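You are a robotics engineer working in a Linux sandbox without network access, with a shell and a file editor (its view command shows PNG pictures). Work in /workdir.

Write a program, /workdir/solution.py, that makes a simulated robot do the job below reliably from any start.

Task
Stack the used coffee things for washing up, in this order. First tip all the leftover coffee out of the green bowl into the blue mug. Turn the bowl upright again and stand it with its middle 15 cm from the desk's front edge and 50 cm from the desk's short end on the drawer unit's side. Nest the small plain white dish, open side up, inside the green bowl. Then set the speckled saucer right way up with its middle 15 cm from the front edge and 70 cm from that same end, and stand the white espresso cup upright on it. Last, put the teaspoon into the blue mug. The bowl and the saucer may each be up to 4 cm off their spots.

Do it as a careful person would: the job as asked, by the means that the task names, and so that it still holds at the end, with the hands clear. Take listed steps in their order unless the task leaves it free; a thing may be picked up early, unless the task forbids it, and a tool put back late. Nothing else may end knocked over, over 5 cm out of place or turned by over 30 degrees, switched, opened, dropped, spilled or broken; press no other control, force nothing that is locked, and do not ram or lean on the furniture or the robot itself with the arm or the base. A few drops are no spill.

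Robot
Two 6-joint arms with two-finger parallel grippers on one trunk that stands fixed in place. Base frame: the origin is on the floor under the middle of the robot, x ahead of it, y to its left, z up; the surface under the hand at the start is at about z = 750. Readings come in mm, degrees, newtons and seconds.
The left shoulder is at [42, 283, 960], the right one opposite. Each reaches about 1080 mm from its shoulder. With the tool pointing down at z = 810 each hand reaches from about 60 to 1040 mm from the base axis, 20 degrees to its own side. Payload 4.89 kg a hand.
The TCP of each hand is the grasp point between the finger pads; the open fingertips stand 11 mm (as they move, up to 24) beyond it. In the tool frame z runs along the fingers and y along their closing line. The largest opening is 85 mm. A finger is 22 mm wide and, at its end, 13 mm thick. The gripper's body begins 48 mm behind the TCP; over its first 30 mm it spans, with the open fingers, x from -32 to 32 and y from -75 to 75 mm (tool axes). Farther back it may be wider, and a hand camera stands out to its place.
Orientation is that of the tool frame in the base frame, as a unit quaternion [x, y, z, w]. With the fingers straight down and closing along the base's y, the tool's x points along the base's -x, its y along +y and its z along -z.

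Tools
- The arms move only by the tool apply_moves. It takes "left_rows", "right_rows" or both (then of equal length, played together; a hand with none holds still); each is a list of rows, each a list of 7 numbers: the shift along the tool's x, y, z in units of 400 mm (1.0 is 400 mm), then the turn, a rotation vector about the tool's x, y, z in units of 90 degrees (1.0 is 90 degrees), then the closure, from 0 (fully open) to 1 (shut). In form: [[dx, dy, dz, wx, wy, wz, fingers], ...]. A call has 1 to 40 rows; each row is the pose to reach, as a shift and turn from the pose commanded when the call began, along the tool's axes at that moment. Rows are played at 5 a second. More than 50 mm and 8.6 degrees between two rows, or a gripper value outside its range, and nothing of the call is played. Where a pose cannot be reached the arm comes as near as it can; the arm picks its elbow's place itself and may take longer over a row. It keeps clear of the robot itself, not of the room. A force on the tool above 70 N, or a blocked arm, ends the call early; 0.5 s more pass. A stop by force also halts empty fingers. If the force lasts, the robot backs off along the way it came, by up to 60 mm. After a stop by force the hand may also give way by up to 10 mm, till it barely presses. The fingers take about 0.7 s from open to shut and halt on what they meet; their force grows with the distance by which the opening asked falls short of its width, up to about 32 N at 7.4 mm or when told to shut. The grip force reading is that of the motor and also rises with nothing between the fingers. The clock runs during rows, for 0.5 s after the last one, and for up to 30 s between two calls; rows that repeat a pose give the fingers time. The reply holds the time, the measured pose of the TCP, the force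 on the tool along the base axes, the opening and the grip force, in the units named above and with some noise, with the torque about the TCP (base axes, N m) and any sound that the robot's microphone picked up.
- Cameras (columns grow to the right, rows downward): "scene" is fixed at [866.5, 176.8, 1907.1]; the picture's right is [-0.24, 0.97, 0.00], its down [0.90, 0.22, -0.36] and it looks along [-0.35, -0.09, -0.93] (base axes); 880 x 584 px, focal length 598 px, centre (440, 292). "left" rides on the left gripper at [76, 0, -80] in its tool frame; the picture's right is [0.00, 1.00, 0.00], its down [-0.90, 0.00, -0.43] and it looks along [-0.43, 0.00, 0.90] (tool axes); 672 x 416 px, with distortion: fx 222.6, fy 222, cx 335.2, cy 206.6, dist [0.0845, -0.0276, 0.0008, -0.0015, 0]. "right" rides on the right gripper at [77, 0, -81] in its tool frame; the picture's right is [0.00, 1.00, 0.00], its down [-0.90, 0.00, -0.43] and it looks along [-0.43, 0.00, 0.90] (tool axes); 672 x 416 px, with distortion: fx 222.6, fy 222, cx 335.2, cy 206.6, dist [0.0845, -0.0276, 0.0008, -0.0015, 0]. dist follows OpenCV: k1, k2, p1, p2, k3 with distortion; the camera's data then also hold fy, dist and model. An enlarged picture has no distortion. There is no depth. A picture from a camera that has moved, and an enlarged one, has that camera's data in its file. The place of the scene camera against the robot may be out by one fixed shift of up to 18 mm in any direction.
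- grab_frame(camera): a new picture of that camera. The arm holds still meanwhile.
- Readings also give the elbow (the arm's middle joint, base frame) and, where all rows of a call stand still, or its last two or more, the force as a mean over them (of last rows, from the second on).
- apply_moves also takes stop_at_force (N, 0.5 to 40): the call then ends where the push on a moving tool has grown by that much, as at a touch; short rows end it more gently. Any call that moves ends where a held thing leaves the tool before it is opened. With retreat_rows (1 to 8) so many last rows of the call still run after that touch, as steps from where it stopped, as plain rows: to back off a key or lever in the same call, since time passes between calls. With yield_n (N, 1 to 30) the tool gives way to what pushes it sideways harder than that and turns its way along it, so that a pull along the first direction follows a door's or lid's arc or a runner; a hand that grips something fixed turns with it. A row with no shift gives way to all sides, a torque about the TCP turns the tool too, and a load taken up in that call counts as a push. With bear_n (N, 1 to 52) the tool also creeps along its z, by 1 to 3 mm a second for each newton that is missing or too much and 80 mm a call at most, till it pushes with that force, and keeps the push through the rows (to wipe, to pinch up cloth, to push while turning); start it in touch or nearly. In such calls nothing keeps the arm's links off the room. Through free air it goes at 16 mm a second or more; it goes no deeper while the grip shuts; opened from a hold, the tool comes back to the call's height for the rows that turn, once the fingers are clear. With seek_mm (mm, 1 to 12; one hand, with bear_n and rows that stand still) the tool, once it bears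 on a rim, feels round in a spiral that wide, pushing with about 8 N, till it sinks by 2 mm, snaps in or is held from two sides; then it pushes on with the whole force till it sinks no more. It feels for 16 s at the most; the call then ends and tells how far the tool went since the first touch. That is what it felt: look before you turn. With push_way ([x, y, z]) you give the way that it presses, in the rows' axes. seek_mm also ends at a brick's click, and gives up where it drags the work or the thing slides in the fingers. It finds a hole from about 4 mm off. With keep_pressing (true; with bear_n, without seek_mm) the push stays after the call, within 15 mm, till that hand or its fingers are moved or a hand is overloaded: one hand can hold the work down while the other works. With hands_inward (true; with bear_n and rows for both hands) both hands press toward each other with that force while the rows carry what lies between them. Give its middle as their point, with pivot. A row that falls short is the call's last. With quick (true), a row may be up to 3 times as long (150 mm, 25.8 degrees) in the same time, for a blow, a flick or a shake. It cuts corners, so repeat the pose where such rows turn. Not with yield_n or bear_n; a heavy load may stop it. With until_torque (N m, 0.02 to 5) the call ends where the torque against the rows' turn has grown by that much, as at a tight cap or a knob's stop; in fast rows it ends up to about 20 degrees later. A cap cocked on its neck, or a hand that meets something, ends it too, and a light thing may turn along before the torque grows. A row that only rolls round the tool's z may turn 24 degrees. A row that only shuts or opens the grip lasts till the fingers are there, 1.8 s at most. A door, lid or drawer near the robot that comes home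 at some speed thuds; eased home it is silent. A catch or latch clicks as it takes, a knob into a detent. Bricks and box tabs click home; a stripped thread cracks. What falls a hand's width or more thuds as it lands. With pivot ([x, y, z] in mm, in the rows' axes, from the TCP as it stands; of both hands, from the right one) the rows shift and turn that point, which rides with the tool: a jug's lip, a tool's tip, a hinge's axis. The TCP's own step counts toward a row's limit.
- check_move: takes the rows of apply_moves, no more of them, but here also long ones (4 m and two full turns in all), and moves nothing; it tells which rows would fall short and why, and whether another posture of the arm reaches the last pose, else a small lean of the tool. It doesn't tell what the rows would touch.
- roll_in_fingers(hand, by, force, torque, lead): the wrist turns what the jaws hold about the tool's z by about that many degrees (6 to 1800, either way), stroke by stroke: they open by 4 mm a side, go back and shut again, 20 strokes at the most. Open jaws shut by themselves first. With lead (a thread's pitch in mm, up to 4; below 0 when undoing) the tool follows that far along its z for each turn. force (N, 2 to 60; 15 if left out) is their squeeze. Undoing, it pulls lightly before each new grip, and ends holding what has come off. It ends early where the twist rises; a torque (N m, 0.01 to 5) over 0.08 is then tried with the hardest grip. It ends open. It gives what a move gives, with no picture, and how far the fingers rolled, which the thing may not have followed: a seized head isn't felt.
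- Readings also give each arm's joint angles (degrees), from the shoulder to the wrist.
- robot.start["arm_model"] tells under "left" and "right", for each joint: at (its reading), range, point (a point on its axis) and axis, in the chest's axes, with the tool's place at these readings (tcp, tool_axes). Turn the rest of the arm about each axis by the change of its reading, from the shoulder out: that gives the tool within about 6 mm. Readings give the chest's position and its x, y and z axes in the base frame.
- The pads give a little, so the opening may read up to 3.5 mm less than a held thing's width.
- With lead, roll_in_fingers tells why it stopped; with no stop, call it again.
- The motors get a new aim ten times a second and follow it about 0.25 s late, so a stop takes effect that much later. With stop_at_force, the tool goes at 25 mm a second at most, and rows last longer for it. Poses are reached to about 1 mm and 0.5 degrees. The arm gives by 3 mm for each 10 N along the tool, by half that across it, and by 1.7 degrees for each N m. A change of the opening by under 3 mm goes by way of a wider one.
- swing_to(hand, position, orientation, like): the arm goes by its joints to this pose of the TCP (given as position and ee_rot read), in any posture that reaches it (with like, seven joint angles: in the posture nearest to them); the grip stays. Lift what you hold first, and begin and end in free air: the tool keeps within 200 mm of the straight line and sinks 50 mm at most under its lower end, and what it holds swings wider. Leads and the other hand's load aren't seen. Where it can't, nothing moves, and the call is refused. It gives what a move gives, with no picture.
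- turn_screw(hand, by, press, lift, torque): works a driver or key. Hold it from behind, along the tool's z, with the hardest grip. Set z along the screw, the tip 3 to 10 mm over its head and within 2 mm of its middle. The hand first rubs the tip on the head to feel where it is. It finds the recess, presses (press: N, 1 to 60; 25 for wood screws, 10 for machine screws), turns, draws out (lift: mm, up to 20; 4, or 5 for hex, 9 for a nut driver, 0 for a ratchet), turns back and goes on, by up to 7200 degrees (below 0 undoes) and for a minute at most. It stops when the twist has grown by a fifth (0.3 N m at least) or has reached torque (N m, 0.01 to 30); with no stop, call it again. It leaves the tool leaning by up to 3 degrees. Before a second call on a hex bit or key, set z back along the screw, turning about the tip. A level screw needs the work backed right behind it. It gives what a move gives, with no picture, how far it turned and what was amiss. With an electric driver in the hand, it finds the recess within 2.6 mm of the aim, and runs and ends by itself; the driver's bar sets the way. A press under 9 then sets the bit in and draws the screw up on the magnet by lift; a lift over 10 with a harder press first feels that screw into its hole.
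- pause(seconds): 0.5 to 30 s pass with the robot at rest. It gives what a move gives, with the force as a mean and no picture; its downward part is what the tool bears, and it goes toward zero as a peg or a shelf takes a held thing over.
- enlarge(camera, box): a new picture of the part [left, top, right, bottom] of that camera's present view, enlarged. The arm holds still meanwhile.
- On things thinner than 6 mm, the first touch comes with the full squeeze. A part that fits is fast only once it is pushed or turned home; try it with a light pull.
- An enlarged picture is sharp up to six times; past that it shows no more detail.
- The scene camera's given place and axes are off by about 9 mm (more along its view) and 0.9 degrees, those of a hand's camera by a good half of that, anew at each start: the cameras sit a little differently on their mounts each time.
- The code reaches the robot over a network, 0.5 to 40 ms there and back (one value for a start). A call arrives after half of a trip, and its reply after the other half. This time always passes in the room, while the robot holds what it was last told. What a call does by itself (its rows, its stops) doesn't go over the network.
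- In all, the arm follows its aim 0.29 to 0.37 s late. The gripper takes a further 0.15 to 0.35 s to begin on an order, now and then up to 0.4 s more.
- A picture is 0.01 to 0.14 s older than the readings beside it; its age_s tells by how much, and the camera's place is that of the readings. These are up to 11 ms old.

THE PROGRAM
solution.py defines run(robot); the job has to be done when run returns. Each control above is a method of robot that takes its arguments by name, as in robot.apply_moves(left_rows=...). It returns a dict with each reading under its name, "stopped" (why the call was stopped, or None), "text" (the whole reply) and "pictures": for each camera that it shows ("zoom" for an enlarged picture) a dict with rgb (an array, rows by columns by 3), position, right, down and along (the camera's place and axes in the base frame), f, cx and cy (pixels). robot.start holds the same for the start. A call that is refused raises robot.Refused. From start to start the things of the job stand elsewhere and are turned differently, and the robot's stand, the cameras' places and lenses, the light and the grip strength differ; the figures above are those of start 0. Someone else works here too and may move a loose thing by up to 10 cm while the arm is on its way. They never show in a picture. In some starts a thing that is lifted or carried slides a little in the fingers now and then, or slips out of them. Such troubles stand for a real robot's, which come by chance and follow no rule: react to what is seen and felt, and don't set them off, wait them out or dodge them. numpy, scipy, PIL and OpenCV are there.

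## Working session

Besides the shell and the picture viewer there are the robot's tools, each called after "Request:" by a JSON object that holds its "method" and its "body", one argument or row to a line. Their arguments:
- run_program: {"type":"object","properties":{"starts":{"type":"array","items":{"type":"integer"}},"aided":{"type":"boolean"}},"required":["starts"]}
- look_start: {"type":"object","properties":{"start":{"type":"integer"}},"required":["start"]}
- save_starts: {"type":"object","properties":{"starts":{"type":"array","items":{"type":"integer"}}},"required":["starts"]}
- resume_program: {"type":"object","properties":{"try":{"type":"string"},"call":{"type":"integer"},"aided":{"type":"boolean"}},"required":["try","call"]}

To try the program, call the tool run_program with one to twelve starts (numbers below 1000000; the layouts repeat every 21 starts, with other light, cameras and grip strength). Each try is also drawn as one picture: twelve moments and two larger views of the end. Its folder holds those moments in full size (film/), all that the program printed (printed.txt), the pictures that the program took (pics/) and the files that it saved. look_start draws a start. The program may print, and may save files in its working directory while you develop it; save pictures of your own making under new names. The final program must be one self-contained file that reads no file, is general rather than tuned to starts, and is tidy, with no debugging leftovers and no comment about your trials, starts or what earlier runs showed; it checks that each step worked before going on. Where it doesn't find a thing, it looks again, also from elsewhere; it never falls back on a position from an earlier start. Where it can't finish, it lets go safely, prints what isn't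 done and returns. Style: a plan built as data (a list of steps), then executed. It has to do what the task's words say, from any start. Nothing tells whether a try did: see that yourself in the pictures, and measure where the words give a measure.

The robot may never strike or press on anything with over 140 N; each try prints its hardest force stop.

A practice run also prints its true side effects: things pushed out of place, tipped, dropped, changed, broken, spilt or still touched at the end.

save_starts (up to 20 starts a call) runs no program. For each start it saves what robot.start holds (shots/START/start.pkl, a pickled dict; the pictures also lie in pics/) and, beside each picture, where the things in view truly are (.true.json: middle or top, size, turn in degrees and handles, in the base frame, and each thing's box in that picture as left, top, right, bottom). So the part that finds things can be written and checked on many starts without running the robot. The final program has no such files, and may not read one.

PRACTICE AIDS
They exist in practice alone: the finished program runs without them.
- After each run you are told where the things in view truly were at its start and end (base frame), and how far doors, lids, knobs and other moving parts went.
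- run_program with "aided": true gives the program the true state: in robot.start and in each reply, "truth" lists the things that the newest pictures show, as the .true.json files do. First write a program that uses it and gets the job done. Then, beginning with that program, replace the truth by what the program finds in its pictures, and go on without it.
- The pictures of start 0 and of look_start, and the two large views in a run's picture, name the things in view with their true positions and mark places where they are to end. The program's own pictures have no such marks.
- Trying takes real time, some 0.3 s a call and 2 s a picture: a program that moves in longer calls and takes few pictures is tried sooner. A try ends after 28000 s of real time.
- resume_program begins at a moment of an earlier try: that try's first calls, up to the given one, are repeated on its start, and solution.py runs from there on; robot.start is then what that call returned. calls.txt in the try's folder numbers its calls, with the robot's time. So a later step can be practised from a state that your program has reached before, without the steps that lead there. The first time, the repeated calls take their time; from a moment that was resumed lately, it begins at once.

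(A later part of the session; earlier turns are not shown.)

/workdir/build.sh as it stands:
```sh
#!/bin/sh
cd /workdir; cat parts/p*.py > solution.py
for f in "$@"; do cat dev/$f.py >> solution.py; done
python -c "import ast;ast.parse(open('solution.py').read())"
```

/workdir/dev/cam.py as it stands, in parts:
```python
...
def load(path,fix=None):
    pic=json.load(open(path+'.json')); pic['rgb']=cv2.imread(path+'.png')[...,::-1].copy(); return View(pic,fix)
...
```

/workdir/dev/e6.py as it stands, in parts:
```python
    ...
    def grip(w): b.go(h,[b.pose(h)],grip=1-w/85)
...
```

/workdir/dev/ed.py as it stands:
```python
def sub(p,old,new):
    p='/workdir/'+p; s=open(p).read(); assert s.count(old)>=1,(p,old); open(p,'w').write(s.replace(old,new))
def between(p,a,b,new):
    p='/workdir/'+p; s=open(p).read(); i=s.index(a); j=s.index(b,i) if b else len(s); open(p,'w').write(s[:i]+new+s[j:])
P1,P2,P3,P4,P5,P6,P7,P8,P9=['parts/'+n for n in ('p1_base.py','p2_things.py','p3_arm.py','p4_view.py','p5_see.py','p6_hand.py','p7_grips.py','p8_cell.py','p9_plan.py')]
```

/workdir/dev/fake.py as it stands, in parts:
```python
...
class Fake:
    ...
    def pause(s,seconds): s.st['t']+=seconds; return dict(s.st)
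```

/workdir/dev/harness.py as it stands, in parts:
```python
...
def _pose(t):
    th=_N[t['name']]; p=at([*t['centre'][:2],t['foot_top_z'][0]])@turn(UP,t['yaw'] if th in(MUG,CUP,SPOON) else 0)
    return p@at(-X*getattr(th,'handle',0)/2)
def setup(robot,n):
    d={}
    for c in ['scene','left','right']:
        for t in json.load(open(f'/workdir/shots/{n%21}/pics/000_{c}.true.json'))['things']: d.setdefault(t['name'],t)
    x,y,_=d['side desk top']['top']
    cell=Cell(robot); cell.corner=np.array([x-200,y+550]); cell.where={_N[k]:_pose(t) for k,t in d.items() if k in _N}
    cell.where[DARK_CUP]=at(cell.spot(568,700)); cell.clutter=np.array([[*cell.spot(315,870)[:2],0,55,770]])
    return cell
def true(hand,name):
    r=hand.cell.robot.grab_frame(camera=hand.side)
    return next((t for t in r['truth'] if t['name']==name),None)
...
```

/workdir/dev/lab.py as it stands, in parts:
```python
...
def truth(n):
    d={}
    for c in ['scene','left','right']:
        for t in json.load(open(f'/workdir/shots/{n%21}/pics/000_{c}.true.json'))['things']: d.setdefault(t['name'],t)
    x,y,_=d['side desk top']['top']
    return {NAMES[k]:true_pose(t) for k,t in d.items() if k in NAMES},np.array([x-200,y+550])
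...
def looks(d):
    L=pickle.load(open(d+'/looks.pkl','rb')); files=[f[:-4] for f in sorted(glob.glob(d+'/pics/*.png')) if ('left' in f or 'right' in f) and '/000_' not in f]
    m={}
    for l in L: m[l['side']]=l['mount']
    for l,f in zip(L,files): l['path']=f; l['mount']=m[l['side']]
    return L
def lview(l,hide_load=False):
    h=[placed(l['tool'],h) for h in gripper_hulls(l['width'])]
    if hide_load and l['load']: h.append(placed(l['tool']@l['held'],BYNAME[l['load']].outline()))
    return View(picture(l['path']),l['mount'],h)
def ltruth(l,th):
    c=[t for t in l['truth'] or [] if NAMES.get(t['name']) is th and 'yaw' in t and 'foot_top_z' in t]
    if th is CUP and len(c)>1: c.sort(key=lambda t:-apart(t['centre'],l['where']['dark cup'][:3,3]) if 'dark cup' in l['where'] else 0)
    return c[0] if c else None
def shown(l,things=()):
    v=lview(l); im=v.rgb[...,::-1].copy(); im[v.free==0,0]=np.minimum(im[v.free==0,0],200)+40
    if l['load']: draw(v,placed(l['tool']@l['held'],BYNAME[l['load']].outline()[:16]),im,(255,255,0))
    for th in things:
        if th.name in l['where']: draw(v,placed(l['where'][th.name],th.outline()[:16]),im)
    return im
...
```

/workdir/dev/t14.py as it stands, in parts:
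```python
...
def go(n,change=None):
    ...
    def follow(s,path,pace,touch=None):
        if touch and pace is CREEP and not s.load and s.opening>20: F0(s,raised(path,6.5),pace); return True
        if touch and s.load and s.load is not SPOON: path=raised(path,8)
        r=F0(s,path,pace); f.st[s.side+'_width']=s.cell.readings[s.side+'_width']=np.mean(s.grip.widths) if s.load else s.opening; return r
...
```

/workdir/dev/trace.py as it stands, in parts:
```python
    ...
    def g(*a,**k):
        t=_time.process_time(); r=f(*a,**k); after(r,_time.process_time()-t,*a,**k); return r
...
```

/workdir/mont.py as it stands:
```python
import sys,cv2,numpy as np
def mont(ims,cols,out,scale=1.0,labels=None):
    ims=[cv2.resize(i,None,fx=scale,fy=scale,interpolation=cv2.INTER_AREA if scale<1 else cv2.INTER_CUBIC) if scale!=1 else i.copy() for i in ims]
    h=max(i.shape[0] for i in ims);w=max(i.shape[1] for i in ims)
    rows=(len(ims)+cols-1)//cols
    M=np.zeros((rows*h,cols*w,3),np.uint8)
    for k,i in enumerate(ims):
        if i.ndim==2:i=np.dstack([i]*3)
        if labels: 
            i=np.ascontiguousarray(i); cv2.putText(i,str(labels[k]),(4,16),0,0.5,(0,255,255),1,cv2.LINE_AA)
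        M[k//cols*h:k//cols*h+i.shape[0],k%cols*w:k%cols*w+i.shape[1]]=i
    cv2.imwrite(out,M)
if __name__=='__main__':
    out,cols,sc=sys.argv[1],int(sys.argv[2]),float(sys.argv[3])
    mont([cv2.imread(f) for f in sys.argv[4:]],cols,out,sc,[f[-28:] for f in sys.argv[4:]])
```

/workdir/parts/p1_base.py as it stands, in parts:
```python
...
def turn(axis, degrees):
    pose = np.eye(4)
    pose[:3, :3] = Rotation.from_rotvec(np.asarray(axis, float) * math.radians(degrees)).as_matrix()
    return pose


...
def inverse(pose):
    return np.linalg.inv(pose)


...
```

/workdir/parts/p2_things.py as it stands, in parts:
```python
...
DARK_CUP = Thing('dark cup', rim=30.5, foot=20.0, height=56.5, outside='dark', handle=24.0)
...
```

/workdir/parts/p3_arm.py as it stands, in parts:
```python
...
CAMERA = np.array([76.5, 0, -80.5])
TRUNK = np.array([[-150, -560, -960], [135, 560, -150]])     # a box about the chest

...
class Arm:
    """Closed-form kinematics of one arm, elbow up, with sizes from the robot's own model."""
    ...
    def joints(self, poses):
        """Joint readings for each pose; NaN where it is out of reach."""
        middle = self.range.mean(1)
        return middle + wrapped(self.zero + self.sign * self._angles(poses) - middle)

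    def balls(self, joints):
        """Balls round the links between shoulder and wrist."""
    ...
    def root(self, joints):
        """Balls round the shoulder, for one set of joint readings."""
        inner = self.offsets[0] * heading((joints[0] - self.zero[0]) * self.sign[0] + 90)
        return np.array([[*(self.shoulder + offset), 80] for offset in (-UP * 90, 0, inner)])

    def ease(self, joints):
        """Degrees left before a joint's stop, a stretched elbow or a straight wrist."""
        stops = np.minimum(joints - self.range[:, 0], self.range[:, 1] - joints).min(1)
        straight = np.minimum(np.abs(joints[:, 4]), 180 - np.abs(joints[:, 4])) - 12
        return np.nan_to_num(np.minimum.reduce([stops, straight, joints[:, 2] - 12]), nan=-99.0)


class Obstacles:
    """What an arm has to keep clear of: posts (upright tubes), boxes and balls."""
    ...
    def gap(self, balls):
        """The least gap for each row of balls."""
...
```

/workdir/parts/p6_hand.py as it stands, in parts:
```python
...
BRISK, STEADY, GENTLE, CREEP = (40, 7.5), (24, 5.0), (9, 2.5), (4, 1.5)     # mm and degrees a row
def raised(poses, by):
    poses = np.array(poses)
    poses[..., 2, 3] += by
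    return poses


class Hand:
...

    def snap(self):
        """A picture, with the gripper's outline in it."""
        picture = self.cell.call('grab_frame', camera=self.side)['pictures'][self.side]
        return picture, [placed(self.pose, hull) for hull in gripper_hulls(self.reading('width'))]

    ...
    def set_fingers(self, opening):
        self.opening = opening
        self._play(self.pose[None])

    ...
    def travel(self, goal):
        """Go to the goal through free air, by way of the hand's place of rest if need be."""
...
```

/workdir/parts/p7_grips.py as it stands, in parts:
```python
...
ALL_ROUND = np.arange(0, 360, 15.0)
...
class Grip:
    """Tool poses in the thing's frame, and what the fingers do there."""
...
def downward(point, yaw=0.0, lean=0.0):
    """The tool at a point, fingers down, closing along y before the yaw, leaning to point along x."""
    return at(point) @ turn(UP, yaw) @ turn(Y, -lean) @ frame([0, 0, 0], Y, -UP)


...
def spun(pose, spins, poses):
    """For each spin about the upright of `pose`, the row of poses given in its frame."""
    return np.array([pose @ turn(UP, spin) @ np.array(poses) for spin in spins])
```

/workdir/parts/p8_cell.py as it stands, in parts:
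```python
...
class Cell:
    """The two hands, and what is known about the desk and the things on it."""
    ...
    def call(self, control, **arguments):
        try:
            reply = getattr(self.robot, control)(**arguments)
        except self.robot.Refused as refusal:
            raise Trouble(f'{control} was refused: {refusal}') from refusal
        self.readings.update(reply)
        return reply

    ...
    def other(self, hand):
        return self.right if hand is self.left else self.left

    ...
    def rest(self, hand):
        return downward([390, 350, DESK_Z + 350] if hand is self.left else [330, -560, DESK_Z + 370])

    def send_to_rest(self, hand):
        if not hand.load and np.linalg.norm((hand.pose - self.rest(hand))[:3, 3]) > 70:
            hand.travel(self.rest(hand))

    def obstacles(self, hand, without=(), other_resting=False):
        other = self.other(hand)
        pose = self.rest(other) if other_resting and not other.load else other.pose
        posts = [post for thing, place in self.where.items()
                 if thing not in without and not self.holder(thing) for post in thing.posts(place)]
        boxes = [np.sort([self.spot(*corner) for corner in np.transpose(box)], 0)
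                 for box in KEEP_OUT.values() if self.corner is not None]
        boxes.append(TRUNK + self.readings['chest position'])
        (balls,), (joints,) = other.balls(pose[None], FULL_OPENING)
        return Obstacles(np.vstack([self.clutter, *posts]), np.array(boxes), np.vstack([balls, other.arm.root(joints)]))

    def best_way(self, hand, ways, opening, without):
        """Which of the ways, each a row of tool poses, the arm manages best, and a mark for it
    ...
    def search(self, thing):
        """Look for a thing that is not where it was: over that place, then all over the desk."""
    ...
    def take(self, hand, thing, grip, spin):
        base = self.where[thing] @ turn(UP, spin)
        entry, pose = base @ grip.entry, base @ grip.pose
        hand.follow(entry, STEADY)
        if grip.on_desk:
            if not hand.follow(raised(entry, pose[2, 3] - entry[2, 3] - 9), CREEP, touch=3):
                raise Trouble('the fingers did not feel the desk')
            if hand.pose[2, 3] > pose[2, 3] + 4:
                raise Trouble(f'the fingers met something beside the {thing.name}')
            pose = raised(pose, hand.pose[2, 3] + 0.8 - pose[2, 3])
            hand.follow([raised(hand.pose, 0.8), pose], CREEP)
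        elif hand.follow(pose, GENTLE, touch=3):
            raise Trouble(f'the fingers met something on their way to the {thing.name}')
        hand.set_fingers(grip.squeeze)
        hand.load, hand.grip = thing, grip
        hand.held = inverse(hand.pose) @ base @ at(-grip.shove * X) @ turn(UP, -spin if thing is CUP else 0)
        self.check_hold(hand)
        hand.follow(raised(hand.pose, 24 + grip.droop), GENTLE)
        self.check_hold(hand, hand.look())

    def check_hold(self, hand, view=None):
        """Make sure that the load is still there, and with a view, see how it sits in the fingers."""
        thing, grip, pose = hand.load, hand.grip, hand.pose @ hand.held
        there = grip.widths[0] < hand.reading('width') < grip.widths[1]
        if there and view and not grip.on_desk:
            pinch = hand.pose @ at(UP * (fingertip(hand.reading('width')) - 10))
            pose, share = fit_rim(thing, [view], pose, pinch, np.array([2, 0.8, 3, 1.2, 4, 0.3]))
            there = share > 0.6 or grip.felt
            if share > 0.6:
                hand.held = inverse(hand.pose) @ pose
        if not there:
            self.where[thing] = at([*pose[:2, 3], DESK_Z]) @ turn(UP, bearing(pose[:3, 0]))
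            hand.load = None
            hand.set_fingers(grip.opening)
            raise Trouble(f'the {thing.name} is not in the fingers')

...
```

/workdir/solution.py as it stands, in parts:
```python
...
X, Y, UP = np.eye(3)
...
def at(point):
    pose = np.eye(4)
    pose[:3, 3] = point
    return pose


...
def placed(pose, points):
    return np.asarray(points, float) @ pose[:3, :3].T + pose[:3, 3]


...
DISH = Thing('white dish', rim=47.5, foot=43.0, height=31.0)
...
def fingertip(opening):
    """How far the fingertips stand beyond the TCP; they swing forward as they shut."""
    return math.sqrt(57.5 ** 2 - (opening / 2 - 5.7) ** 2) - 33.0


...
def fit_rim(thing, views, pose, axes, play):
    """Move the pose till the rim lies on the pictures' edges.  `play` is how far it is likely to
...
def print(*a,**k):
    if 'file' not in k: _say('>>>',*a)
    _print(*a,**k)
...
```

```bash
cd /workdir; awk '$1>150 && $1<168' runs/027_start35/trace.txt | cut -c1-175; echo; awk '$1>184 && $1<200' runs/027_start43/trace.txt | cut -c1-175; echo;  awk '$1>90 && $1<112' runs/027_start28/trace.txt | cut -c1-175;
```

```text
 151.0     l apply 12 [767.0, 83.0, 860.0] w 30.2 ff 0.0 F [0.0, -0.7, 0.3] 
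 151.0 find saucer look 19 0.0s ([793.5, -23.4, 750.0], 0) err [-1.5, 1.6] yaw 90 tilt 0
 153.0     l apply 5 [773.0, 52.0, 796.0] w 30.2 ff 0.0 F [-0.4, 0.3, 0.5] 
 154.6     l apply 7 [773.0, 52.0, 788.0] w 30.2 ff 0.1 F [0.3, -0.7, 1.4] stopped in row 5 (left hand): the force on the tool changed by as much as was asked; the commanded p
 156.9     l apply 8 [778.0, 31.0, 789.0] w 30.2 ff 0.0 F [-0.6, 1.2, 1.2] 
 158.3     l apply 1 [779.0, 31.0, 788.0] w 0.0 ff 29.0 F [0.2, 0.7, 0.0] 
 159.8     l apply 1 [779.0, 31.0, 788.0] w 30.1 ff 0.0 F [-0.7, 0.3, 0.7] 
 159.8 >>> stand the saucer 15 cm from the front edge and 70 cm from the end: the saucer is not in the fingers
 164.6     l apply 13 [780.0, 31.0, 880.0] w 30.1 ff 0.0 F [-1.0, -0.4, 0.5] 
 164.6 grip saucer left # 1 spin 0.0 0.2s
 166.4     l apply 4 [765.0, 77.0, 860.0] w 30.1 ff 0.1 F [0.8, -0.7, 0.3] 
 166.4 find saucer look 20 0.2s ([740.0, 21.7, 750.0], 105) err [-1.0, 1.7] yaw -136 tilt 0
 166.4 grip saucer left # 1 spin 0.0 0.2s

 185.0     r apply 20 [903.0, -209.0, 912.0] w 80.9 ff 0.1 F [-0.5, 0.2, 0.2] 
 185.0 find espresso cup look 23 0.1s ([917.2, -191.0, 750.0], -130) err [-0.5, -0.2] yaw 0 tilt 0
 187.0     r apply 6 [909.0, -201.0, 833.0] w 80.9 ff 0.1 F [0.1, -0.5, -1.0] 
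 189.5     r apply 7 [917.0, -192.0, 793.0] w 80.9 ff 0.0 F [0.5, -0.3, -0.3] 
 191.4     r apply 1 [917.0, -192.0, 793.0] w 0.0 ff 26.8 F [0.7, -0.4, 0.7] 
 193.0     r apply 1 [917.0, -192.0, 793.0] w 80.5 ff 0.0 F [-0.2, -0.1, -0.1] 
 193.0 >>> stand the espresso cup in the saucer: the espresso cup is not in the fingers
 197.6     r apply 12 [918.0, -191.0, 881.0] w 80.5 ff 0.0 F [0.2, -0.7, 0.7] 
 197.6 grip espresso cup right # 1 spin 180 0.2s
 199.3     r apply 4 [899.0, -212.0, 910.0] w 80.5 ff 0.2 F [0.0, -0.1, 0.9] 
 199.3 find espresso cup look 24 0.1s ([833.4, -172.2, 750.0], -140) err [-0.9, -0.8] yaw -6 tilt 0
 199.3 grip espresso cup right # 0 spin 180 0.3s

  93.2     r apply 13 [422.0, -334.0, 916.0] w 5.0 ff 28.2 F [0.4, -0.6, -0.3] 
  93.2 hold green bowl look 11 off [-2.0, -0.0, 1.7] tilt 1.9 err [-0.6, 0.7, 0.2] tilt 0.7 true 1
  93.2 is_empty True
  93.2 >>> done: tip the coffee out of the green bowl into the blue mug
  98.9     r apply 25 [480.0, 104.0, 842.0] w 0.3 ff 24.7 F [-0.2, 0.1, 0.2] stopped in row 24 (right hand): the held thing left the tool; the commanded pose is now the measur
  98.9 >>> stand the green bowl 15 cm from the front edge and 50 cm from the end: stopped in row 24 (right hand): the held thing left the tool; the commanded pose is now the m
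 100.4     r pause 0 [480.0, 104.0, 840.0] w 0.3 ff 25.0 F [-0.6, -0.2, -0.6] 
 101.8     r apply 1 [480.0, 104.0, 841.0] w 33.7 ff 0.1 F [0.1, 0.0, 0.9] 
 103.8     r apply 7 [480.0, 104.0, 880.0] w 33.7 ff 0.0 F [-0.2, 0.2, -0.3] 
 105.8     r apply 6 [431.0, 176.0, 939.0] w 33.7 ff 0.0 F [-1.2, 0.1, 0.3] 
 105.8 find green bowl look 13 0.1s None 
 109.2     r apply 12 [526.0, 203.0, 925.0] w 33.7 ff 0.1 F [-0.2, 0.5, -0.4] 
 109.2 find green bowl look 14 0.1s ([433.2, 64.4, 750.0], -50) err [0.2, 0.4] yaw 46 tilt 0
 109.2 grip green bowl right # 3 spin 120.0 0.6s
 111.9     r apply 6 [459.0, 132.0, 922.0] w 33.7 ff 0.1 F [0.5, -0.7, 0.0] 
 111.9 find green bowl look 15 0.1s ([432.5, 64.3, 750.0], -50) err [-0.5, 0.3] yaw 46 tilt 0
```

```bash
cd /workdir; python - <<'E'
exec(open('/workdir/dev/lab.py').read())
L=looks('runs/027_start17'); ims=[]
for i,l in enumerate(L):
    if l['load']=='white dish':
        t=ltruth(l,DISH); p=l['tool']@l['held']; print(i,t['centre'],t['tilt'],placed(p,UP*15.5).round(1))
        pinch=l['tool']@at(UP*(fingertip(l['width'])-10))
        print(fit_rim(DISH,[lview(l)],p,pinch,np.array([2,0.8,3,1.2,4,0.3]))[1])
        ims.append(shown(l))
mont(ims[:2],2,'v/a.png',1.0)
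E
cat > dev/e9.py <<'E'
import numpy as np
from scipy.spatial.transform import Rotation as R
def run(robot):
    st=robot.pause(seconds=0.5); print(st['left_position'],st['left_ee_rot'],st['left_joint angles'],st['left_elbow'])
    v=R.from_quat(st['left_ee_rot']).inv().apply([0,0,-15])/400
    print(robot.check_move(left_rows=[[*(v*k),0,0,0,1] for k in range(1,7)])['text'][:900])
E
cp dev/e9.py solution.py
```

```text
15 [996.0, 40.0, 790.0] 1 [996.8  39.  790. ]
0.28125
18 [988.0, 45.0, 790.0] 1 [990.4  44.6 789.3]
0.3125
21 [979.0, 49.0, 778.0] 1 [983.4  49.4 789.2]
0.34285714285714286
```

View /workdir/v/a.png

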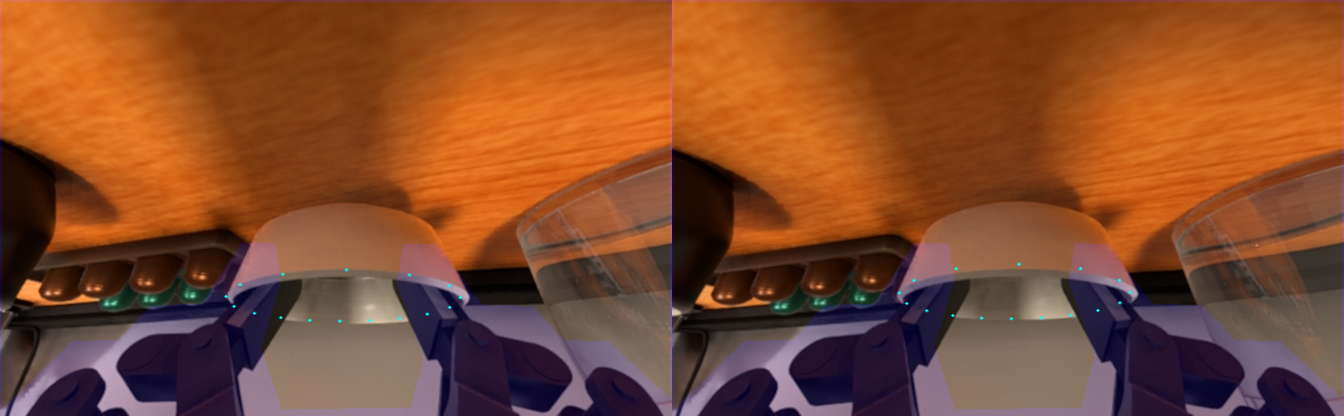

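Request:
{"method": "resume_program", "body": {
  "try": "runs/027_start28",
  "call": 130
}}

```text
start 28: the program ran to its end; ended at 269 s after 2 calls; force stops 0; side effects: teaspoon is still touched; picture: runs/028_start28/film.png
truly, at the start (base frame, mm): slop bowl middle [620.0, 105.0, 779.0], turned -90.0 degrees; mug middle [441.0, -174.0, 797.0], turned -7.0 degrees; side desk top top [500.0, 150.0, 750.0], turned -90.0 degrees; sugar dish middle [835.0, 260.0, 765.0], turned -90.0 degrees; saucer middle [745.0, -25.0, 758.0], turned -90.0 degrees; espresso cup middle [887.0, -105.0, 778.0], turned 26.0 degrees; teaspoon middle [849.0, 102.0, 757.0], turned 153.0 degrees; cleaning cloth middle [678.0, 293.0, 751.0]
truly, at the end (base frame, mm): slop bowl middle [448.0, 197.0, 779.0], turned -123.0 degrees; mug middle [441.0, -174.0, 797.0], turned -7.0 degrees; side desk top top [500.0, 150.0, 750.0], turned -90.0 degrees; sugar dish middle [447.0, 200.0, 769.0], turned -60.0 degrees; saucer middle [444.0, 2.0, 758.0], turned -163.0 degrees; espresso cup middle [436.0, 9.0, 783.0], turned 113.0 degrees; teaspoon middle [430.0, -172.0, 895.0], turned 169.0 degrees; tuner power button middle [597.0, -202.0, 770.0], slid to -0.0 (shut 0.0, open 2.0); chromatic tuner middle [615.0, -170.0, 758.0], turned -96.0 degrees; pick middle [601.0, -65.0, 751.0], turned 112.0 degrees; pick middle [635.0, -42.0, 751.0], turned 9.0 degrees; pick middle [696.0, -154.0, 750.0], turned 147.0 degrees; pick middle [709.0, -196.0, 750.0], turned -36.0 degrees; a tuning key middle [419.0, -599.0, 773.0], turned to -0.0 degrees (shut 0.0, open 540.0); e tuning key middle [408.0, -651.0, 773.0], turned to -0.0 degrees (shut 0.0, open 540.0);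 d tuning key middle [506.0, -588.0, 773.0], turned to 0.0 degrees (shut 0.0, open 540.0)
truly, parts that move: tuner power button slides from 0 (shut) to 2 (open) mm: -0 at the start, -0 to -0 on the way, -0 at the end; a tuning key turns from 0 (shut) to 540 (open) degrees: -0 at the start, -0 to -0 on the way, -0 at the end; e tuning key turns from 0 (shut) to 540 (open) degrees: -0 at the start, -0 to -0 on the way, -0 at the end; d tuning key turns from 0 (shut) to 540 (open) degrees: 0 at the start, 0 to 0 on the way, 0 at the end; g tuning key turns from 0 (shut) to 540 (open) degrees: 0 at the start, 0 to 0 on the way, 0 at the end; bass c piano key slides from 0 (shut) to 6 (open) mm: -0 at the start, -0 to -0 on the way, -0 at the end; desk lamp switch slides from 0 (shut) to 2 (open) mm: -0 at the start, -0 to -0 on the way, -0 at the end
[420.2, -168.3, 917.8] [0.103, 0.822, -0.073, 0.555] [60.9, 44.0, 0.0, 107.3, 211.1, 132.0, 21.6] [197.2, 157.8, 1268.7]
left hand would fall short: row 4, 5, 6 (row 4: the arm would meet the robot's body; short by 8.0 mm and 0.0 degrees; no clear posture reaches the last pose from here; it does with the tool turned by [-1.0, 11.0, -10.0] degrees about the base axes)
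```

```bash
cd /workdir; cat > dev/x3.py <<'E'
import pickle,re
def run(robot):
    st=robot.pause(seconds=1); arm=Arm(pickle.load(open('/workdir/shots/28/start.pkl','rb')),'left')
    print({k:v for k,v in st.items() if 'force' in k})
    here=at(st['left_position']); here[:3,:3]=Rotation.from_quat(st['left_ee_rot']).as_matrix()
    for dx,dy in ((-60,0),(-30,0),(0,0),(30,0),(60,0),(100,0),(200,0),(0,100),(60,100),(0,-100)):
        P=np.array([at([dx,dy,20-10*k])@here for k in range(24)]); S=inverse(here)@P
        t=robot.check_move(left_rows=[[*(s[:3,3]/400),0,0,0,1] for s in S])['text']
        m=re.search(r'\(row (\d+): ([^;]*); short by ([\d.]+)',t)
        if not m: print(dx,dy,t[:80]); continue
        p=raised(P[int(m[1])-1],float(m[3])); j=arm.joints(p[None]); b=arm.balls(j)[0]
        print(dx,dy,m[2],p[:3,3].round(),j[0].round(),b[-2,:3].round(),b[-3,:3].round())
E
./build.sh x3
```

```text
(no output)
```

Request:
{"method": "resume_program", "body": {
  "try": "runs/027_start28",
  "call": 130
}}

```text
start 28: the program ran to its end; ended at 270 s after 11 calls; force stops 0; side effects: teaspoon is still touched; picture: runs/029_start28/film.png
truly, at the start (base frame, mm): slop bowl middle [620.0, 105.0, 779.0], turned -90.0 degrees; mug middle [441.0, -174.0, 797.0], turned -7.0 degrees; side desk top top [500.0, 150.0, 750.0], turned -90.0 degrees; sugar dish middle [835.0, 260.0, 765.0], turned -90.0 degrees; saucer middle [745.0, -25.0, 758.0], turned -90.0 degrees; espresso cup middle [887.0, -105.0, 778.0], turned 26.0 degrees; teaspoon middle [849.0, 102.0, 757.0], turned 153.0 degrees; cleaning cloth middle [678.0, 293.0, 751.0]
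truly, at the end (base frame, mm): slop bowl middle [448.0, 197.0, 779.0], turned -123.0 degrees; mug middle [441.0, -174.0, 797.0], turned -7.0 degrees; side desk top top [500.0, 150.0, 750.0], turned -90.0 degrees; sugar dish middle [447.0, 200.0, 769.0], turned -60.0 degrees; saucer middle [444.0, 2.0, 758.0], turned -163.0 degrees; espresso cup middle [436.0, 9.0, 783.0], turned 113.0 degrees; teaspoon middle [430.0, -172.0, 895.0], turned 169.0 degrees; chromatic tuner middle [615.0, -170.0, 758.0], turned -96.0 degrees; pick middle [601.0, -65.0, 751.0], turned 112.0 degrees; pick middle [635.0, -42.0, 751.0], turned 9.0 degrees; pick middle [696.0, -154.0, 750.0], turned 147.0 degrees; pick middle [709.0, -196.0, 750.0], turned -36.0 degrees; a tuning key middle [419.0, -599.0, 773.0], turned to -0.0 degrees (shut 0.0, open 540.0); e tuning key middle [408.0, -651.0, 773.0], turned to -0.0 degrees (shut 0.0, open 540.0); d tuning key middle [506.0, -588.0, 773.0], turned to 0.0 degrees (shut 0.0, open 540.0); g tuning key middle [519.0, -643.0, 773.0], turned to 0.0 degrees (shut 0.0, open 540.0)
truly, parts that move: a tuning key turns from 0 (shut) to 540 (open) degrees: -0 at the start, -0 to -0 on the way, -0 at the end; e tuning key turns from 0 (shut) to 540 (open) degrees: -0 at the start, -0 to -0 on the way, -0 at the end; d tuning key turns from 0 (shut) to 540 (open) degrees: 0 at the start, 0 to 0 on the way, 0 at the end; g tuning key turns from 0 (shut) to 540 (open) degrees: 0 at the start, 0 to 0 on the way, 0 at the end
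{'left_wrist_force': [-0.2, -0.5, -0.1], 'left_mean force': [-0.28, 0.27, -0.1], 'left_finger_force': 31.1, 'right_wrist_force': [0.2, -0.7, 0.1], 'right_mean force': [0.01, -0.08, -0.14], 'right_finger_force': 0.0}
-60 0 the arm would meet the robot's body [ 360. -168.  865.] [ 67.  49. 109. 215. 137.  26.] [117. -51. 855.] [189. -32. 871.]
-30 0 the arm would meet the robot's body [ 390. -168.  867.] [ 64.  50. 108. 216. 135.  24.] [145. -55. 855.] [216. -32. 872.]
0 0 the arm would meet the robot's body [ 420. -168.  867.] [ 61.  50. 106. 216. 132.  22.] [173. -59. 853.] [243. -32. 871.]
30 0 the arm would meet the robot's body [ 450. -168.  845.] [ 58.  54. 103. 218. 130.  20.] [202. -62. 830.] [270. -31. 848.]
60 0 every row is in reach
100 0 every row is in reach
200 0 every row is in reach
0 100 the arm would meet the robot's body [420. -68. 869.] [ 55.  46. 122. 230. 127.  18.] [171.  34. 853.] [236.  69. 871.]
60 100 every row is in reach
0 -100 the arm would meet the other arm [ 420. -268.  954.] [ 65.  48.  90. 195. 136.  25.] [ 176. -153.  943.] [ 247. -132.  960.]
```

```bash
cd /workdir; python - <<'E'
exec(open('/workdir/dev/ed.py').read())
sub(P3,"[135, 560, -150]","[178, 560, -148]")
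sub(P6,"""    def snap(self):""","""    def bears(self):
        \"\"\"The weight on the tool, in newtons.\"\"\"
        return -self.cell.call('pause', seconds=1)[f'{self.side}_mean force'][2]

    def snap(self):""")
sub(P8,"there = share > 0.6 or grip.felt","there = share > 0.6 or grip.felt or hand.bears() > 0.5")
sub(P8,"elif hand.follow(pose, GENTLE, touch=3):","elif hand.follow(pose, GENTLE, touch=3) and hand.pose[2, 3] > pose[2, 3] + 4:")
E
cat > dev/t21.py <<'E'
exec(open('/workdir/dev/t14.py').read().split("def go(")[0])
st=pickle.load(open('shots/28/start.pkl','rb')); f=fake.Fake(28); c=Cell(f); c.corner=truth(28)[1]; c.clutter=c.clutter[:0]
p=at([420,-268,954]); p[:3,:3]=Rotation.from_quat([0.103, 0.822, -0.073, 0.555]).as_matrix()
print('gap',c.obstacles(c.left,(),True).gap(c.left.balls(p[None],7)[0]), c.right.arm.root(c.right.arm.joints(c.rest(c.right)[None])[0]).round())
for n in (3,6,17,18):
    f=fake.Fake(n); c=Cell(f); T,c.corner=truth(n); d=np.r_[c.corner-c4,0]; T[DARK_CUP]=at(d)@T4[DARK_CUP]; c.where=T; c.clutter=CL+[*d,0,0]; out=[]
    for lean in (0,8,15,20,25,30):
        pose = downward([lean / 8, 0, 13], 0, lean) @ at(-fingertip(68) * UP); g=Grip(pose,raised(pose,38),48,68,(0,1),0,ALL_ROUND)
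        ways=spun(T[DISH],ALL_ROUND,[g.hover,g.entry,g.pose]); r=[]
        for h in c.hands:
            i,m=c.best_way(h,ways,48,[DISH]); r.append('%s%d e%d'%(h.side[0],m,h.arm.ease(h.arm.joints(ways[i])).min()))
        out.append('%d: %s'%(lean,' '.join(r)))
    print(n,T[DISH][:2,3],*out,sep=' | ')
E
python dev/t21.py
```

```text
gap [19.52270173] [[  60. -420.  870.   80.]
 [  60. -420.  960.   80.]
 [ 171. -338.  960.   80.]]
3 | [956.  96.] | 0: l-1000 e-99 r-1000 e-99 | 8: l-1000 e-99 r-1000 e-99 | 15: l59 e20 r-1000 e-99 | 20: l62 e29 r-1000 e-99 | 25: l63 e35 r-1000 e-99 | 30: l63 e37 r-1000 e-99
6 | [1008.   29.] | 0: l-1000 e-99 r-1000 e-99 | 8: l-1000 e-99 r-1000 e-99 | 15: l-1000 e-99 r-1000 e-99 | 20: l-1000 e-99 r-1000 e-99 | 25: l-1000 e-99 r-1000 e-99 | 30: l48 e9 r-1000 e-99
17 | [998.  37.] | 0: l-1000 e-99 r-1000 e-99 | 8: l-1000 e-99 r-1000 e-99 | 15: l-1000 e-99 r-1000 e-99 | 20: l-1000 e-99 r-1000 e-99 | 25: l52 e6 r-1000 e-99 | 30: l56 e14 r-1000 e-99
18 | [1028.   89.] | 0: l-1000 e-99 r-1000 e-99 | 8: l-1000 e-99 r-1000 e-99 | 15: l-1000 e-99 r-1000 e-99 | 20: l-1000 e-99 r-1000 e-99 | 25: l-1000 e-99 r-1000 e-99 | 30: l48 e10 r-1000 e-99
```

```bash
cd /workdir; python - <<'E'
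exec(open('/workdir/dev/ed.py').read())
sub(P8,"""        return Obstacles(np.vstack([self.clutter, *posts]), np.array(boxes), np.vstack([balls, other.arm.root(joints)]))""",
"""        balls = np.vstack([balls, other.arm.root(joints)]) + [0, 0, 0, 20]
        return Obstacles(np.vstack([self.clutter, *posts]), np.array(boxes), balls)""")
E
cat > dev/x1.py <<'E'
def run(robot):
    n=17; cell=setup(robot,n); h=cell.left; cell.send_to_rest(cell.right); rng=np.random.default_rng(n+5)
    lean=30; az=0
    def G(spread,depth,x): return downward([x,0,31-depth],0,lean)@at(-fingertip(spread)*UP)
    h.opening=48; h.travel(raised(cell.where[DISH]@turn(UP,az)@G(65,13,4)@at(-45*UP),70)); home=cell.where[DISH][:3,3]-[20,0,0]
    for k in range(24):
        spread,x=((68,3.75),(68,7),(73,3.75),(68,0))[k%4]; off=(round(rng.uniform(-3,3)),round(rng.uniform(-2,2))); yaw=round(az-10+rng.uniform(-10,10))
        base=_pose(true(h,'sugar dish'))@turn(UP,yaw); pose=base@at([off[0],off[1],0])@G(spread,18,x)
        h.follow(raised(pose,38),STEADY); t=h.follow(pose,GENTLE,touch=3); dz=round(h.pose[2,3]-pose[2,3],1); h.set_fingers(spread)
        up=raised(pose,20); h.follow(up,GENTLE); a=rel(h,'sugar dish'); w=h.bears()
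        if w<0.4:
            print(spread,x,*off,dz,a,w,'NOT LIFTED',file=open('log.txt','a')); h.set_fingers(48); h.follow(raised(up,30),STEADY); continue
        far=at([-70,10,0])@up; back=at([*(home-base[:3,3])[:2],0])@up
        h.follow([far,back],BRISK); c=rel(h,'sugar dish')
        lost=np.linalg.norm(np.subtract(a[0],c[0]))>6
        print(spread,x,*off,dz,a[0],w,c, 'LOST' if lost else '',file=open('log.txt','a'))
        if not lost: h.follow(raised(back,-19),GENTLE,touch=3)
        h.set_fingers(48); h.follow(raised(back,30),STEADY)
E
./build.sh harness x1
```

```text
(no output)
```

Request:
{"method": "run_program", "body": {
  "starts": [17],
  "aided": true
}}

```text
start 17: the program ran to its end; ended at 357 s after 275 calls; force stops 0; side effects: none; picture: runs/030_start17/film.png
truly, at the start (base frame, mm): slop bowl middle [670.0, 5.0, 779.0], turned -90.0 degrees; mug middle [405.0, -294.0, 797.0], turned 29.0 degrees; side desk top top [550.0, 50.0, 750.0], turned -90.0 degrees; sugar dish middle [998.0, 37.0, 765.0], turned -22.0 degrees; saucer middle [795.0, -125.0, 758.0], turned -90.0 degrees; espresso cup middle [944.0, -214.0, 778.0], turned -78.0 degrees; teaspoon middle [800.0, -10.0, 757.0], turned -28.0 degrees
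truly, at the end (base frame, mm): slop bowl middle [670.0, 5.0, 779.0], turned -90.0 degrees; mug middle [405.0, -294.0, 797.0], turned 29.0 degrees; side desk top top [550.0, 50.0, 750.0], turned -90.0 degrees; sugar dish middle [966.0, 37.0, 765.0], turned -15.0 degrees; saucer middle [795.0, -125.0, 758.0], turned -90.0 degrees; espresso cup middle [944.0, -214.0, 778.0], turned -78.0 degrees; teaspoon middle [800.0, -10.0, 757.0], turned -28.0 degrees; dark roast coffee capsule middle [1028.0, -72.0, 767.0], turned -90.0 degrees; espresso cup middle [915.0, -100.0, 778.0], turned -160.0 degrees; dark roast coffee capsule middle [1072.0, -73.0, 767.0], turned -90.0 degrees; dark roast coffee capsule middle [1028.0, -117.0, 767.0], turned -90.0 degrees; water jug middle [1030.0, 220.0, 855.0], turned 110.0 degrees; decaf coffee capsule middle [1072.0, -119.0, 767.0], turned -90.0 degrees; capsule tray middle [1050.0, -140.0, 757.0], turned -90.0 degrees; dark roast coffee capsule middle [1028.0, -164.0, 767.0], turned -90.0 degrees; decaf coffee capsule middle [1072.0, -161.0, 767.0], turned -90.0 degrees
truly, parts that move: a tuning key turns from 0 (shut) to 540 (open) degrees: -0 at the start, -0 to -0 on the way, -0 at the end; e tuning key turns from 0 (shut) to 540 (open) degrees: -0 at the start, -0 to -0 on the way, -0 at the end; d tuning key turns from 0 (shut) to 540 (open) degrees: 0 at the start, 0 to 0 on the way, 0 at the end
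```

```bash
cd /workdir; sort $(ls -dt runs/* | head -1)/log.txt
```

```text
68 0 -2 -2 1.5 [1.9, 0.1, 12.1] 1.19 ([1.9, -0.3, 12.7], 1, 67.2) 
68 0 0 -1 0.2 ([15.6, 0.4, 29.0], 0, 69.0) -1.23 NOT LIFTED
68 0 0 0 0.6 [2.5, 3.0, 12.2] 1.22 ([30.9, 31.0, 21.9], 0, 68.3) LOST
68 0 1 0 0.1 [1.6, -0.4, 11.4] 1.1 ([1.7, -0.8, 12.0], 1, 66.3) 
68 0 1 1 0.1 [2.7, -0.5, 12.0] 1.02 ([33.0, -0.4, 19.4], 0, 69.0) LOST
68 0 3 0 0.9 [6.4, -2.7, 13.4] 0.91 ([6.3, -2.7, 13.0], 2, 68.1) 
68 3.75 -1 -1 0.1 [3.9, 2.2, 10.7] 0.78 ([4.4, 1.4, 10.7], 1, 67.4) 
68 3.75 -2 1 0.1 [10.8, 0.2, 20.8] 1.25 ([10.5, 0.1, 21.3], 0, 68.4) 
68 3.75 0 -1 0.1 [4.0, 1.9, 10.4] 1.19 ([4.1, 1.7, 10.9], 1, 66.6) 
68 3.75 0 -1 0.3 ([15.1, 1.3, 31.8], 0, 68.5) -3.33 NOT LIFTED
68 3.75 0 -2 0.8 ([15.1, 0.1, 27.6], 0, 68.3) 0.01 NOT LIFTED
68 3.75 1 0 0.1 [4.7, -0.8, 10.3] 1.11 ([3.9, -1.1, 10.6], 2, 66.5) 
68 7 -1 0 0.0 [6.6, -1.9, 10.5] 1.14 ([7.2, -2.7, 10.5], 3, 68.1) 
68 7 0 1 0.0 [6.1, -0.2, 9.0] 1.08 ([6.3, 0.5, 8.7], 2, 66.1) 
68 7 0 1 0.1 [5.9, -0.2, 9.4] 1.05 ([5.7, 0.1, 9.2], 2, 66.0) 
68 7 1 0 0.5 [6.6, -0.6, 8.3] 0.89 ([6.6, 0.4, 8.3], 2, 67.3) 
68 7 2 0 0.2 [5.2, -0.1, 9.3] 1.26 ([5.4, -0.1, 8.5], 0, 66.8) 
68 7 3 2 0.5 [6.0, -0.1, 9.6] 1.05 ([5.9, -0.4, 9.7], 1, 66.5) 
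73 3.75 -1 2 1.5 [14.5, -1.1, 19.8] 1.25 ([14.5, -0.3, 20.1], 0, 73.5) 
73 3.75 1 0 1.3 [11.1, 0.4, 17.6] 1.08 ([11.5, -0.7, 18.8], 1, 73.3) 
73 3.75 2 -1 1.4 [10.0, 4.0, 11.3] 0.92 ([9.3, 4.2, 12.4], 4, 73.9) 
73 3.75 2 1 1.2 ([18.8, 1.9, 27.7], 0, 73.6) -3.12 NOT LIFTED
73 3.75 2 2 1.3 [17.2, 1.0, 24.7] 0.49 ([23.1, 2.9, 25.8], 0, 73.2) LOST
73 3.75 3 1 1.3 [10.7, -6.7, 12.2] 0.97 ([10.9, -5.6, 11.7], 7, 73.8) 
```

```bash
cd /workdir; cat > dev/x1.py <<'E'
def run(robot):
    n=17 if any(t['name']=='slop bowl' and abs(t['centre'][1]-5)<2 for t in robot.start['truth']) else 4
    cell=setup(robot,n); h=cell.left; cell.send_to_rest(cell.right); rng=np.random.default_rng(n+6)
    def G(spread,lean): return downward([16*math.tan(math.radians(lean)),0,13],0,lean)@at(-fingertip(spread)*UP)
    az=0 if n==17 else 20
    h.opening=45; h.travel(raised(cell.where[DISH]@turn(UP,az)@G(65,30 if n==17 else 15)@at(-45*UP),70)); home=cell.where[DISH][:3,3]-([20,0,0] if n==17 else [50,0,0])
    for k in range(24):
        spread=(64,67)[k%2]; lean=30 if n==17 else (15 if k<12 else 0); off=(round(rng.uniform(-3.4,3.4)),round(rng.uniform(-2,2))); yaw=round(az-10+rng.uniform(-10,10))
        base=_pose(true(h,'sugar dish'))@turn(UP,yaw); pose=base@at([off[0],off[1],0])@G(spread,lean)
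        h.follow(raised(pose,38),STEADY); t=h.follow(pose,GENTLE,touch=3); dz=round(h.pose[2,3]-pose[2,3],1); h.set_fingers(spread)
        up=raised(pose,20); h.follow(up,GENTLE); a=rel(h,'sugar dish'); w=h.bears()
        if w<0.4:
            print(lean,spread,*off,dz,a,w,'NOT LIFTED',file=open('log.txt','a')); h.set_fingers(45); h.follow(raised(up,30),STEADY); continue
        far=at([-70,10,0])@up; back=at([*(home-base[:3,3])[:2],0])@up
        h.follow([far,back],BRISK); c=rel(h,'sugar dish')
        lost=np.linalg.norm(np.subtract(a[0],c[0]))>6
        print(lean,spread,*off,dz,w,c, 'LOST' if lost else '',file=open('log.txt','a'))
        if not lost: h.follow(raised(back,-19),GENTLE,touch=3)
        h.set_fingers(45); h.follow(raised(back,30),STEADY)
E
./build.sh harness x1
```

```text
(no output)
```

Request:
{"method": "run_program", "body": {
  "starts": [17,4],
  "aided": true
}}

```text
start 17: the program ran to its end; ended at 361 s after 289 calls; force stops 0; side effects: none; picture: runs/031_start17/film.png
truly, at the start (base frame, mm): slop bowl middle [670.0, 5.0, 779.0], turned -90.0 degrees; mug middle [405.0, -294.0, 797.0], turned 29.0 degrees; side desk top top [550.0, 50.0, 750.0], turned -90.0 degrees; sugar dish middle [998.0, 37.0, 765.0], turned -22.0 degrees; saucer middle [795.0, -125.0, 758.0], turned -90.0 degrees; espresso cup middle [944.0, -214.0, 778.0], turned -78.0 degrees; teaspoon middle [800.0, -10.0, 757.0], turned -28.0 degrees
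truly, at the end (base frame, mm): slop bowl middle [670.0, 5.0, 779.0], turned -90.0 degrees; mug middle [405.0, -294.0, 797.0], turned 29.0 degrees; side desk top top [550.0, 50.0, 750.0], turned -90.0 degrees; sugar dish middle [978.0, 39.0, 765.0], turned -22.0 degrees; saucer middle [795.0, -125.0, 758.0], turned -90.0 degrees; espresso cup middle [944.0, -214.0, 778.0], turned -78.0 degrees; teaspoon middle [800.0, -10.0, 757.0], turned -28.0 degrees; dark roast coffee capsule middle [1028.0, -72.0, 767.0], turned -90.0 degrees; espresso cup middle [915.0, -100.0, 778.0], turned -160.0 degrees; dark roast coffee capsule middle [1072.0, -73.0, 767.0], turned -90.0 degrees; dark roast coffee capsule middle [1028.0, -117.0, 767.0], turned -90.0 degrees; water jug middle [1030.0, 220.0, 855.0], turned 110.0 degrees; decaf coffee capsule middle [1072.0, -119.0, 767.0], turned -90.0 degrees; capsule tray middle [1050.0, -140.0, 757.0], turned -90.0 degrees; dark roast coffee capsule middle [1028.0, -164.0, 767.0], turned -90.0 degrees; decaf coffee capsule middle [1072.0, -161.0, 767.0], turned -90.0 degrees
truly, parts that move: a tuning key turns from 0 (shut) to 540 (open) degrees: -0 at the start, -0 to -0 on the way, -0 at the end; e tuning key turns from 0 (shut) to 540 (open) degrees: -0 at the start, -0 to -0 on the way, -0 at the end; d tuning key turns from 0 (shut) to 540 (open) degrees: 0 at the start, 0 to 0 on the way, 0 at the end

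start 4: the program ran to its end; ended at 370 s after 290 calls; force stops 0; side effects: none; picture: runs/031_start4/film.png
truly, at the start (base frame, mm): slop bowl middle [670.0, 55.0, 779.0], turned -90.0 degrees; mug middle [490.0, -270.0, 797.0], turned -75.0 degrees; side desk top top [550.0, 100.0, 750.0], turned -90.0 degrees; sugar dish middle [885.0, 210.0, 765.0], turned -90.0 degrees; saucer middle [795.0, -75.0, 758.0], turned -90.0 degrees; espresso cup middle [910.0, -150.0, 778.0], turned -130.0 degrees; teaspoon middle [916.0, 49.0, 757.0], turned 168.0 degrees
truly, at the end (base frame, mm): slop bowl middle [670.0, 55.0, 779.0], turned -90.0 degrees; mug middle [490.0, -270.0, 797.0], turned -75.0 degrees; side desk top top [550.0, 100.0, 750.0], turned -90.0 degrees; sugar dish middle [834.0, 209.0, 767.0], turned -105.0 degrees; saucer middle [795.0, -75.0, 758.0], turned -90.0 degrees; espresso cup middle [910.0, -150.0, 778.0], turned -130.0 degrees; teaspoon middle [916.0, 49.0, 757.0], turned 168.0 degrees; cleaning cloth middle [728.0, 243.0, 751.0]; water jug middle [1030.0, 270.0, 855.0], turned 110.0 degrees; pencil middle [730.0, 400.0, 754.0], turned 7.0 degrees; espresso cup middle [915.0, -50.0, 778.0], turned -160.0 degrees; dark roast coffee capsule middle [1028.0, -22.0, 767.0], turned -90.0 degrees; notebook middle [740.0, 510.0, 756.0], turned -84.0 degrees; dark roast coffee capsule middle [1072.0, -23.0, 767.0], turned -90.0 degrees; desk lamp switch middle [1016.0, 489.0, 772.0], slid to -0.0 (shut 0.0, open 2.0); pick middle [685.0, -92.0, 751.0], turned 9.0 degrees
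truly, parts that move: a tuning key turns from 0 (shut) to 540 (open) degrees: -0 at the start, -0 to -0 on the way, -0 at the end; e tuning key turns from 0 (shut) to 540 (open) degrees: -0 at the start, -0 to -0 on the way, -0 at the end; d tuning key turns from 0 (shut) to 540 (open) degrees: 0 at the start, 0 to 0 on the way, 0 at the end; g tuning key turns from 0 (shut) to 540 (open) degrees: 0 at the start, 0 to 0 on the way, 0 at the end; desk lamp switch slides from 0 (shut) to 2 (open) mm: -0 at the start, -0 to -0 on the way, -0 at the end
```

```bash
cd /workdir; for d in $(ls -dt runs/* | head -2); do sort $d/log.txt; done
```

```text
0 64 -1 -1 0.6 1.08 ([-0.4, -0.4, 11.9], 3, 64.1) 
0 64 -2 -1 0.2 0.9 ([-2.3, -0.3, 11.9], 3, 64.2) 
0 64 -2 1 0.2 0.93 ([-0.9, 0.4, 12.1], 3, 63.6) 
0 64 1 -2 -0.0 0.94 ([0.2, -0.4, 12.0], 3, 63.7) 
0 64 2 -1 0.6 1.11 ([1.4, 0.0, 12.5], 0, 64.4) 
0 64 2 1 -0.4 1.04 ([1.7, 0.3, 11.6], 1, 64.2) 
0 67 0 -1 0.3 1.31 ([-0.5, -0.1, 10.8], 4, 67.2) 
0 67 0 0 -0.3 1.15 ([0.1, 0.2, 9.7], 3, 66.8) 
0 67 1 1 1.0 1.04 ([0.3, 0.5, 11.7], 1, 66.4) 
0 67 2 0 -0.1 1.15 ([1.7, -0.0, 10.3], 1, 67.0) 
0 67 2 2 -0.1 0.98 ([1.4, 0.2, 10.7], 0, 66.8) 
0 67 2 2 0.5 0.83 ([2.4, 0.3, 10.7], 1, 67.4) 
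15 64 -2 -1 0.3 0.97 ([1.2, -0.4, 12.1], 4, 62.3) 
15 64 -2 2 0.6 1.07 ([2.3, 0.7, 12.5], 2, 63.0) 
15 64 0 -1 -0.2 1.14 ([3.4, 0.1, 10.4], 0, 64.2) 
15 64 1 1 -0.3 1.17 ([3.9, 0.7, 10.1], 1, 64.1) 
15 64 1 1 0.5 1.29 ([3.3, 0.1, 12.0], 1, 63.6) 
15 64 3 -1 0.1 1.19 ([4.3, -0.3, 13.1], 2, 64.4) 
15 67 -2 0 0.2 1.07 ([1.1, -0.1, 12.0], 5, 66.1) 
15 67 1 -1 0.3 1.32 ([3.6, -0.0, 9.6], 2, 65.9) 
15 67 1 -1 0.6 1.13 ([4.1, 0.5, 9.8], 1, 67.3) 
15 67 2 -1 0.5 0.97 ([4.6, -0.3, 8.9], 1, 66.5) 
15 67 3 -1 0.7 1.04 ([4.5, 0.0, 9.6], 1, 66.8) 
15 67 3 1 0.7 0.98 ([5.9, -0.1, 9.6], 2, 67.8) 
30 64 -2 -1 -0.3 1.04 ([4.4, -0.3, 12.0], 2, 61.8) 
30 64 -2 0 0.5 0.89 ([5.9, -0.1, 10.9], 1, 63.7) 
30 64 -3 0 -0.3 1.14 ([4.8, 0.8, 11.1], 1, 61.8) 
30 64 -3 0 -0.5 1.06 ([4.4, 0.8, 11.0], 1, 61.6) 
30 64 -3 1 0.2 0.86 ([5.1, 0.0, 11.4], 1, 62.7) 
30 64 1 1 -0.0 1.09 ([5.7, -0.2, 10.6], 1, 62.8) 
30 64 1 1 -0.0 1.11 ([6.8, 0.5, 9.8], 1, 63.4) 
30 64 2 -1 0.2 1.24 ([6.1, 0.1, 11.4], 1, 62.3) 
30 64 2 2 -0.6 1.07 ([7.6, -0.3, 8.8], 2, 65.2) 
30 64 3 -2 -0.3 1.26 ([27.8, 0.0, 25.1], 0, 64.0) LOST
30 64 3 0 -0.5 1.18 ([5.8, 0.2, 9.2], 1, 62.8) 
30 64 3 0 0.6 1.08 ([8.1, -0.3, 10.5], 3, 65.0) 
30 67 -1 -1 0.7 0.96 ([6.4, 0.2, 9.8], 2, 65.2) 
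30 67 -1 0 0.1 0.95 ([5.7, 0.0, 9.3], 1, 65.5) 
30 67 -1 2 0.3 1.21 ([5.8, -0.1, 9.8], 1, 64.9) 
30 67 -2 0 0.1 1.11 ([5.8, 1.3, 10.4], 1, 66.9) 
30 67 -2 2 0.3 1.05 ([3.8, 0.5, 10.4], 1, 64.5) 
30 67 -3 1 0.1 1.07 ([5.6, -0.3, 10.5], 3, 65.7) 
30 67 0 0 0.2 1.14 ([5.7, 0.2, 9.1], 1, 64.3) 
30 67 0 1 0.3 1.05 ([5.7, -0.1, 9.6], 2, 65.1) 
30 67 1 0 0.2 0.72 ([6.3, -0.0, 8.7], 1, 65.9) 
30 67 2 0 0.1 0.97 ([6.1, -0.4, 7.9], 1, 64.4) 
30 67 2 0 0.3 0.85 ([6.7, -0.4, 9.4], 1, 65.7) 
30 67 2 1 0.3 1.02 ([5.4, -0.0, 9.2], 1, 64.5) 
```

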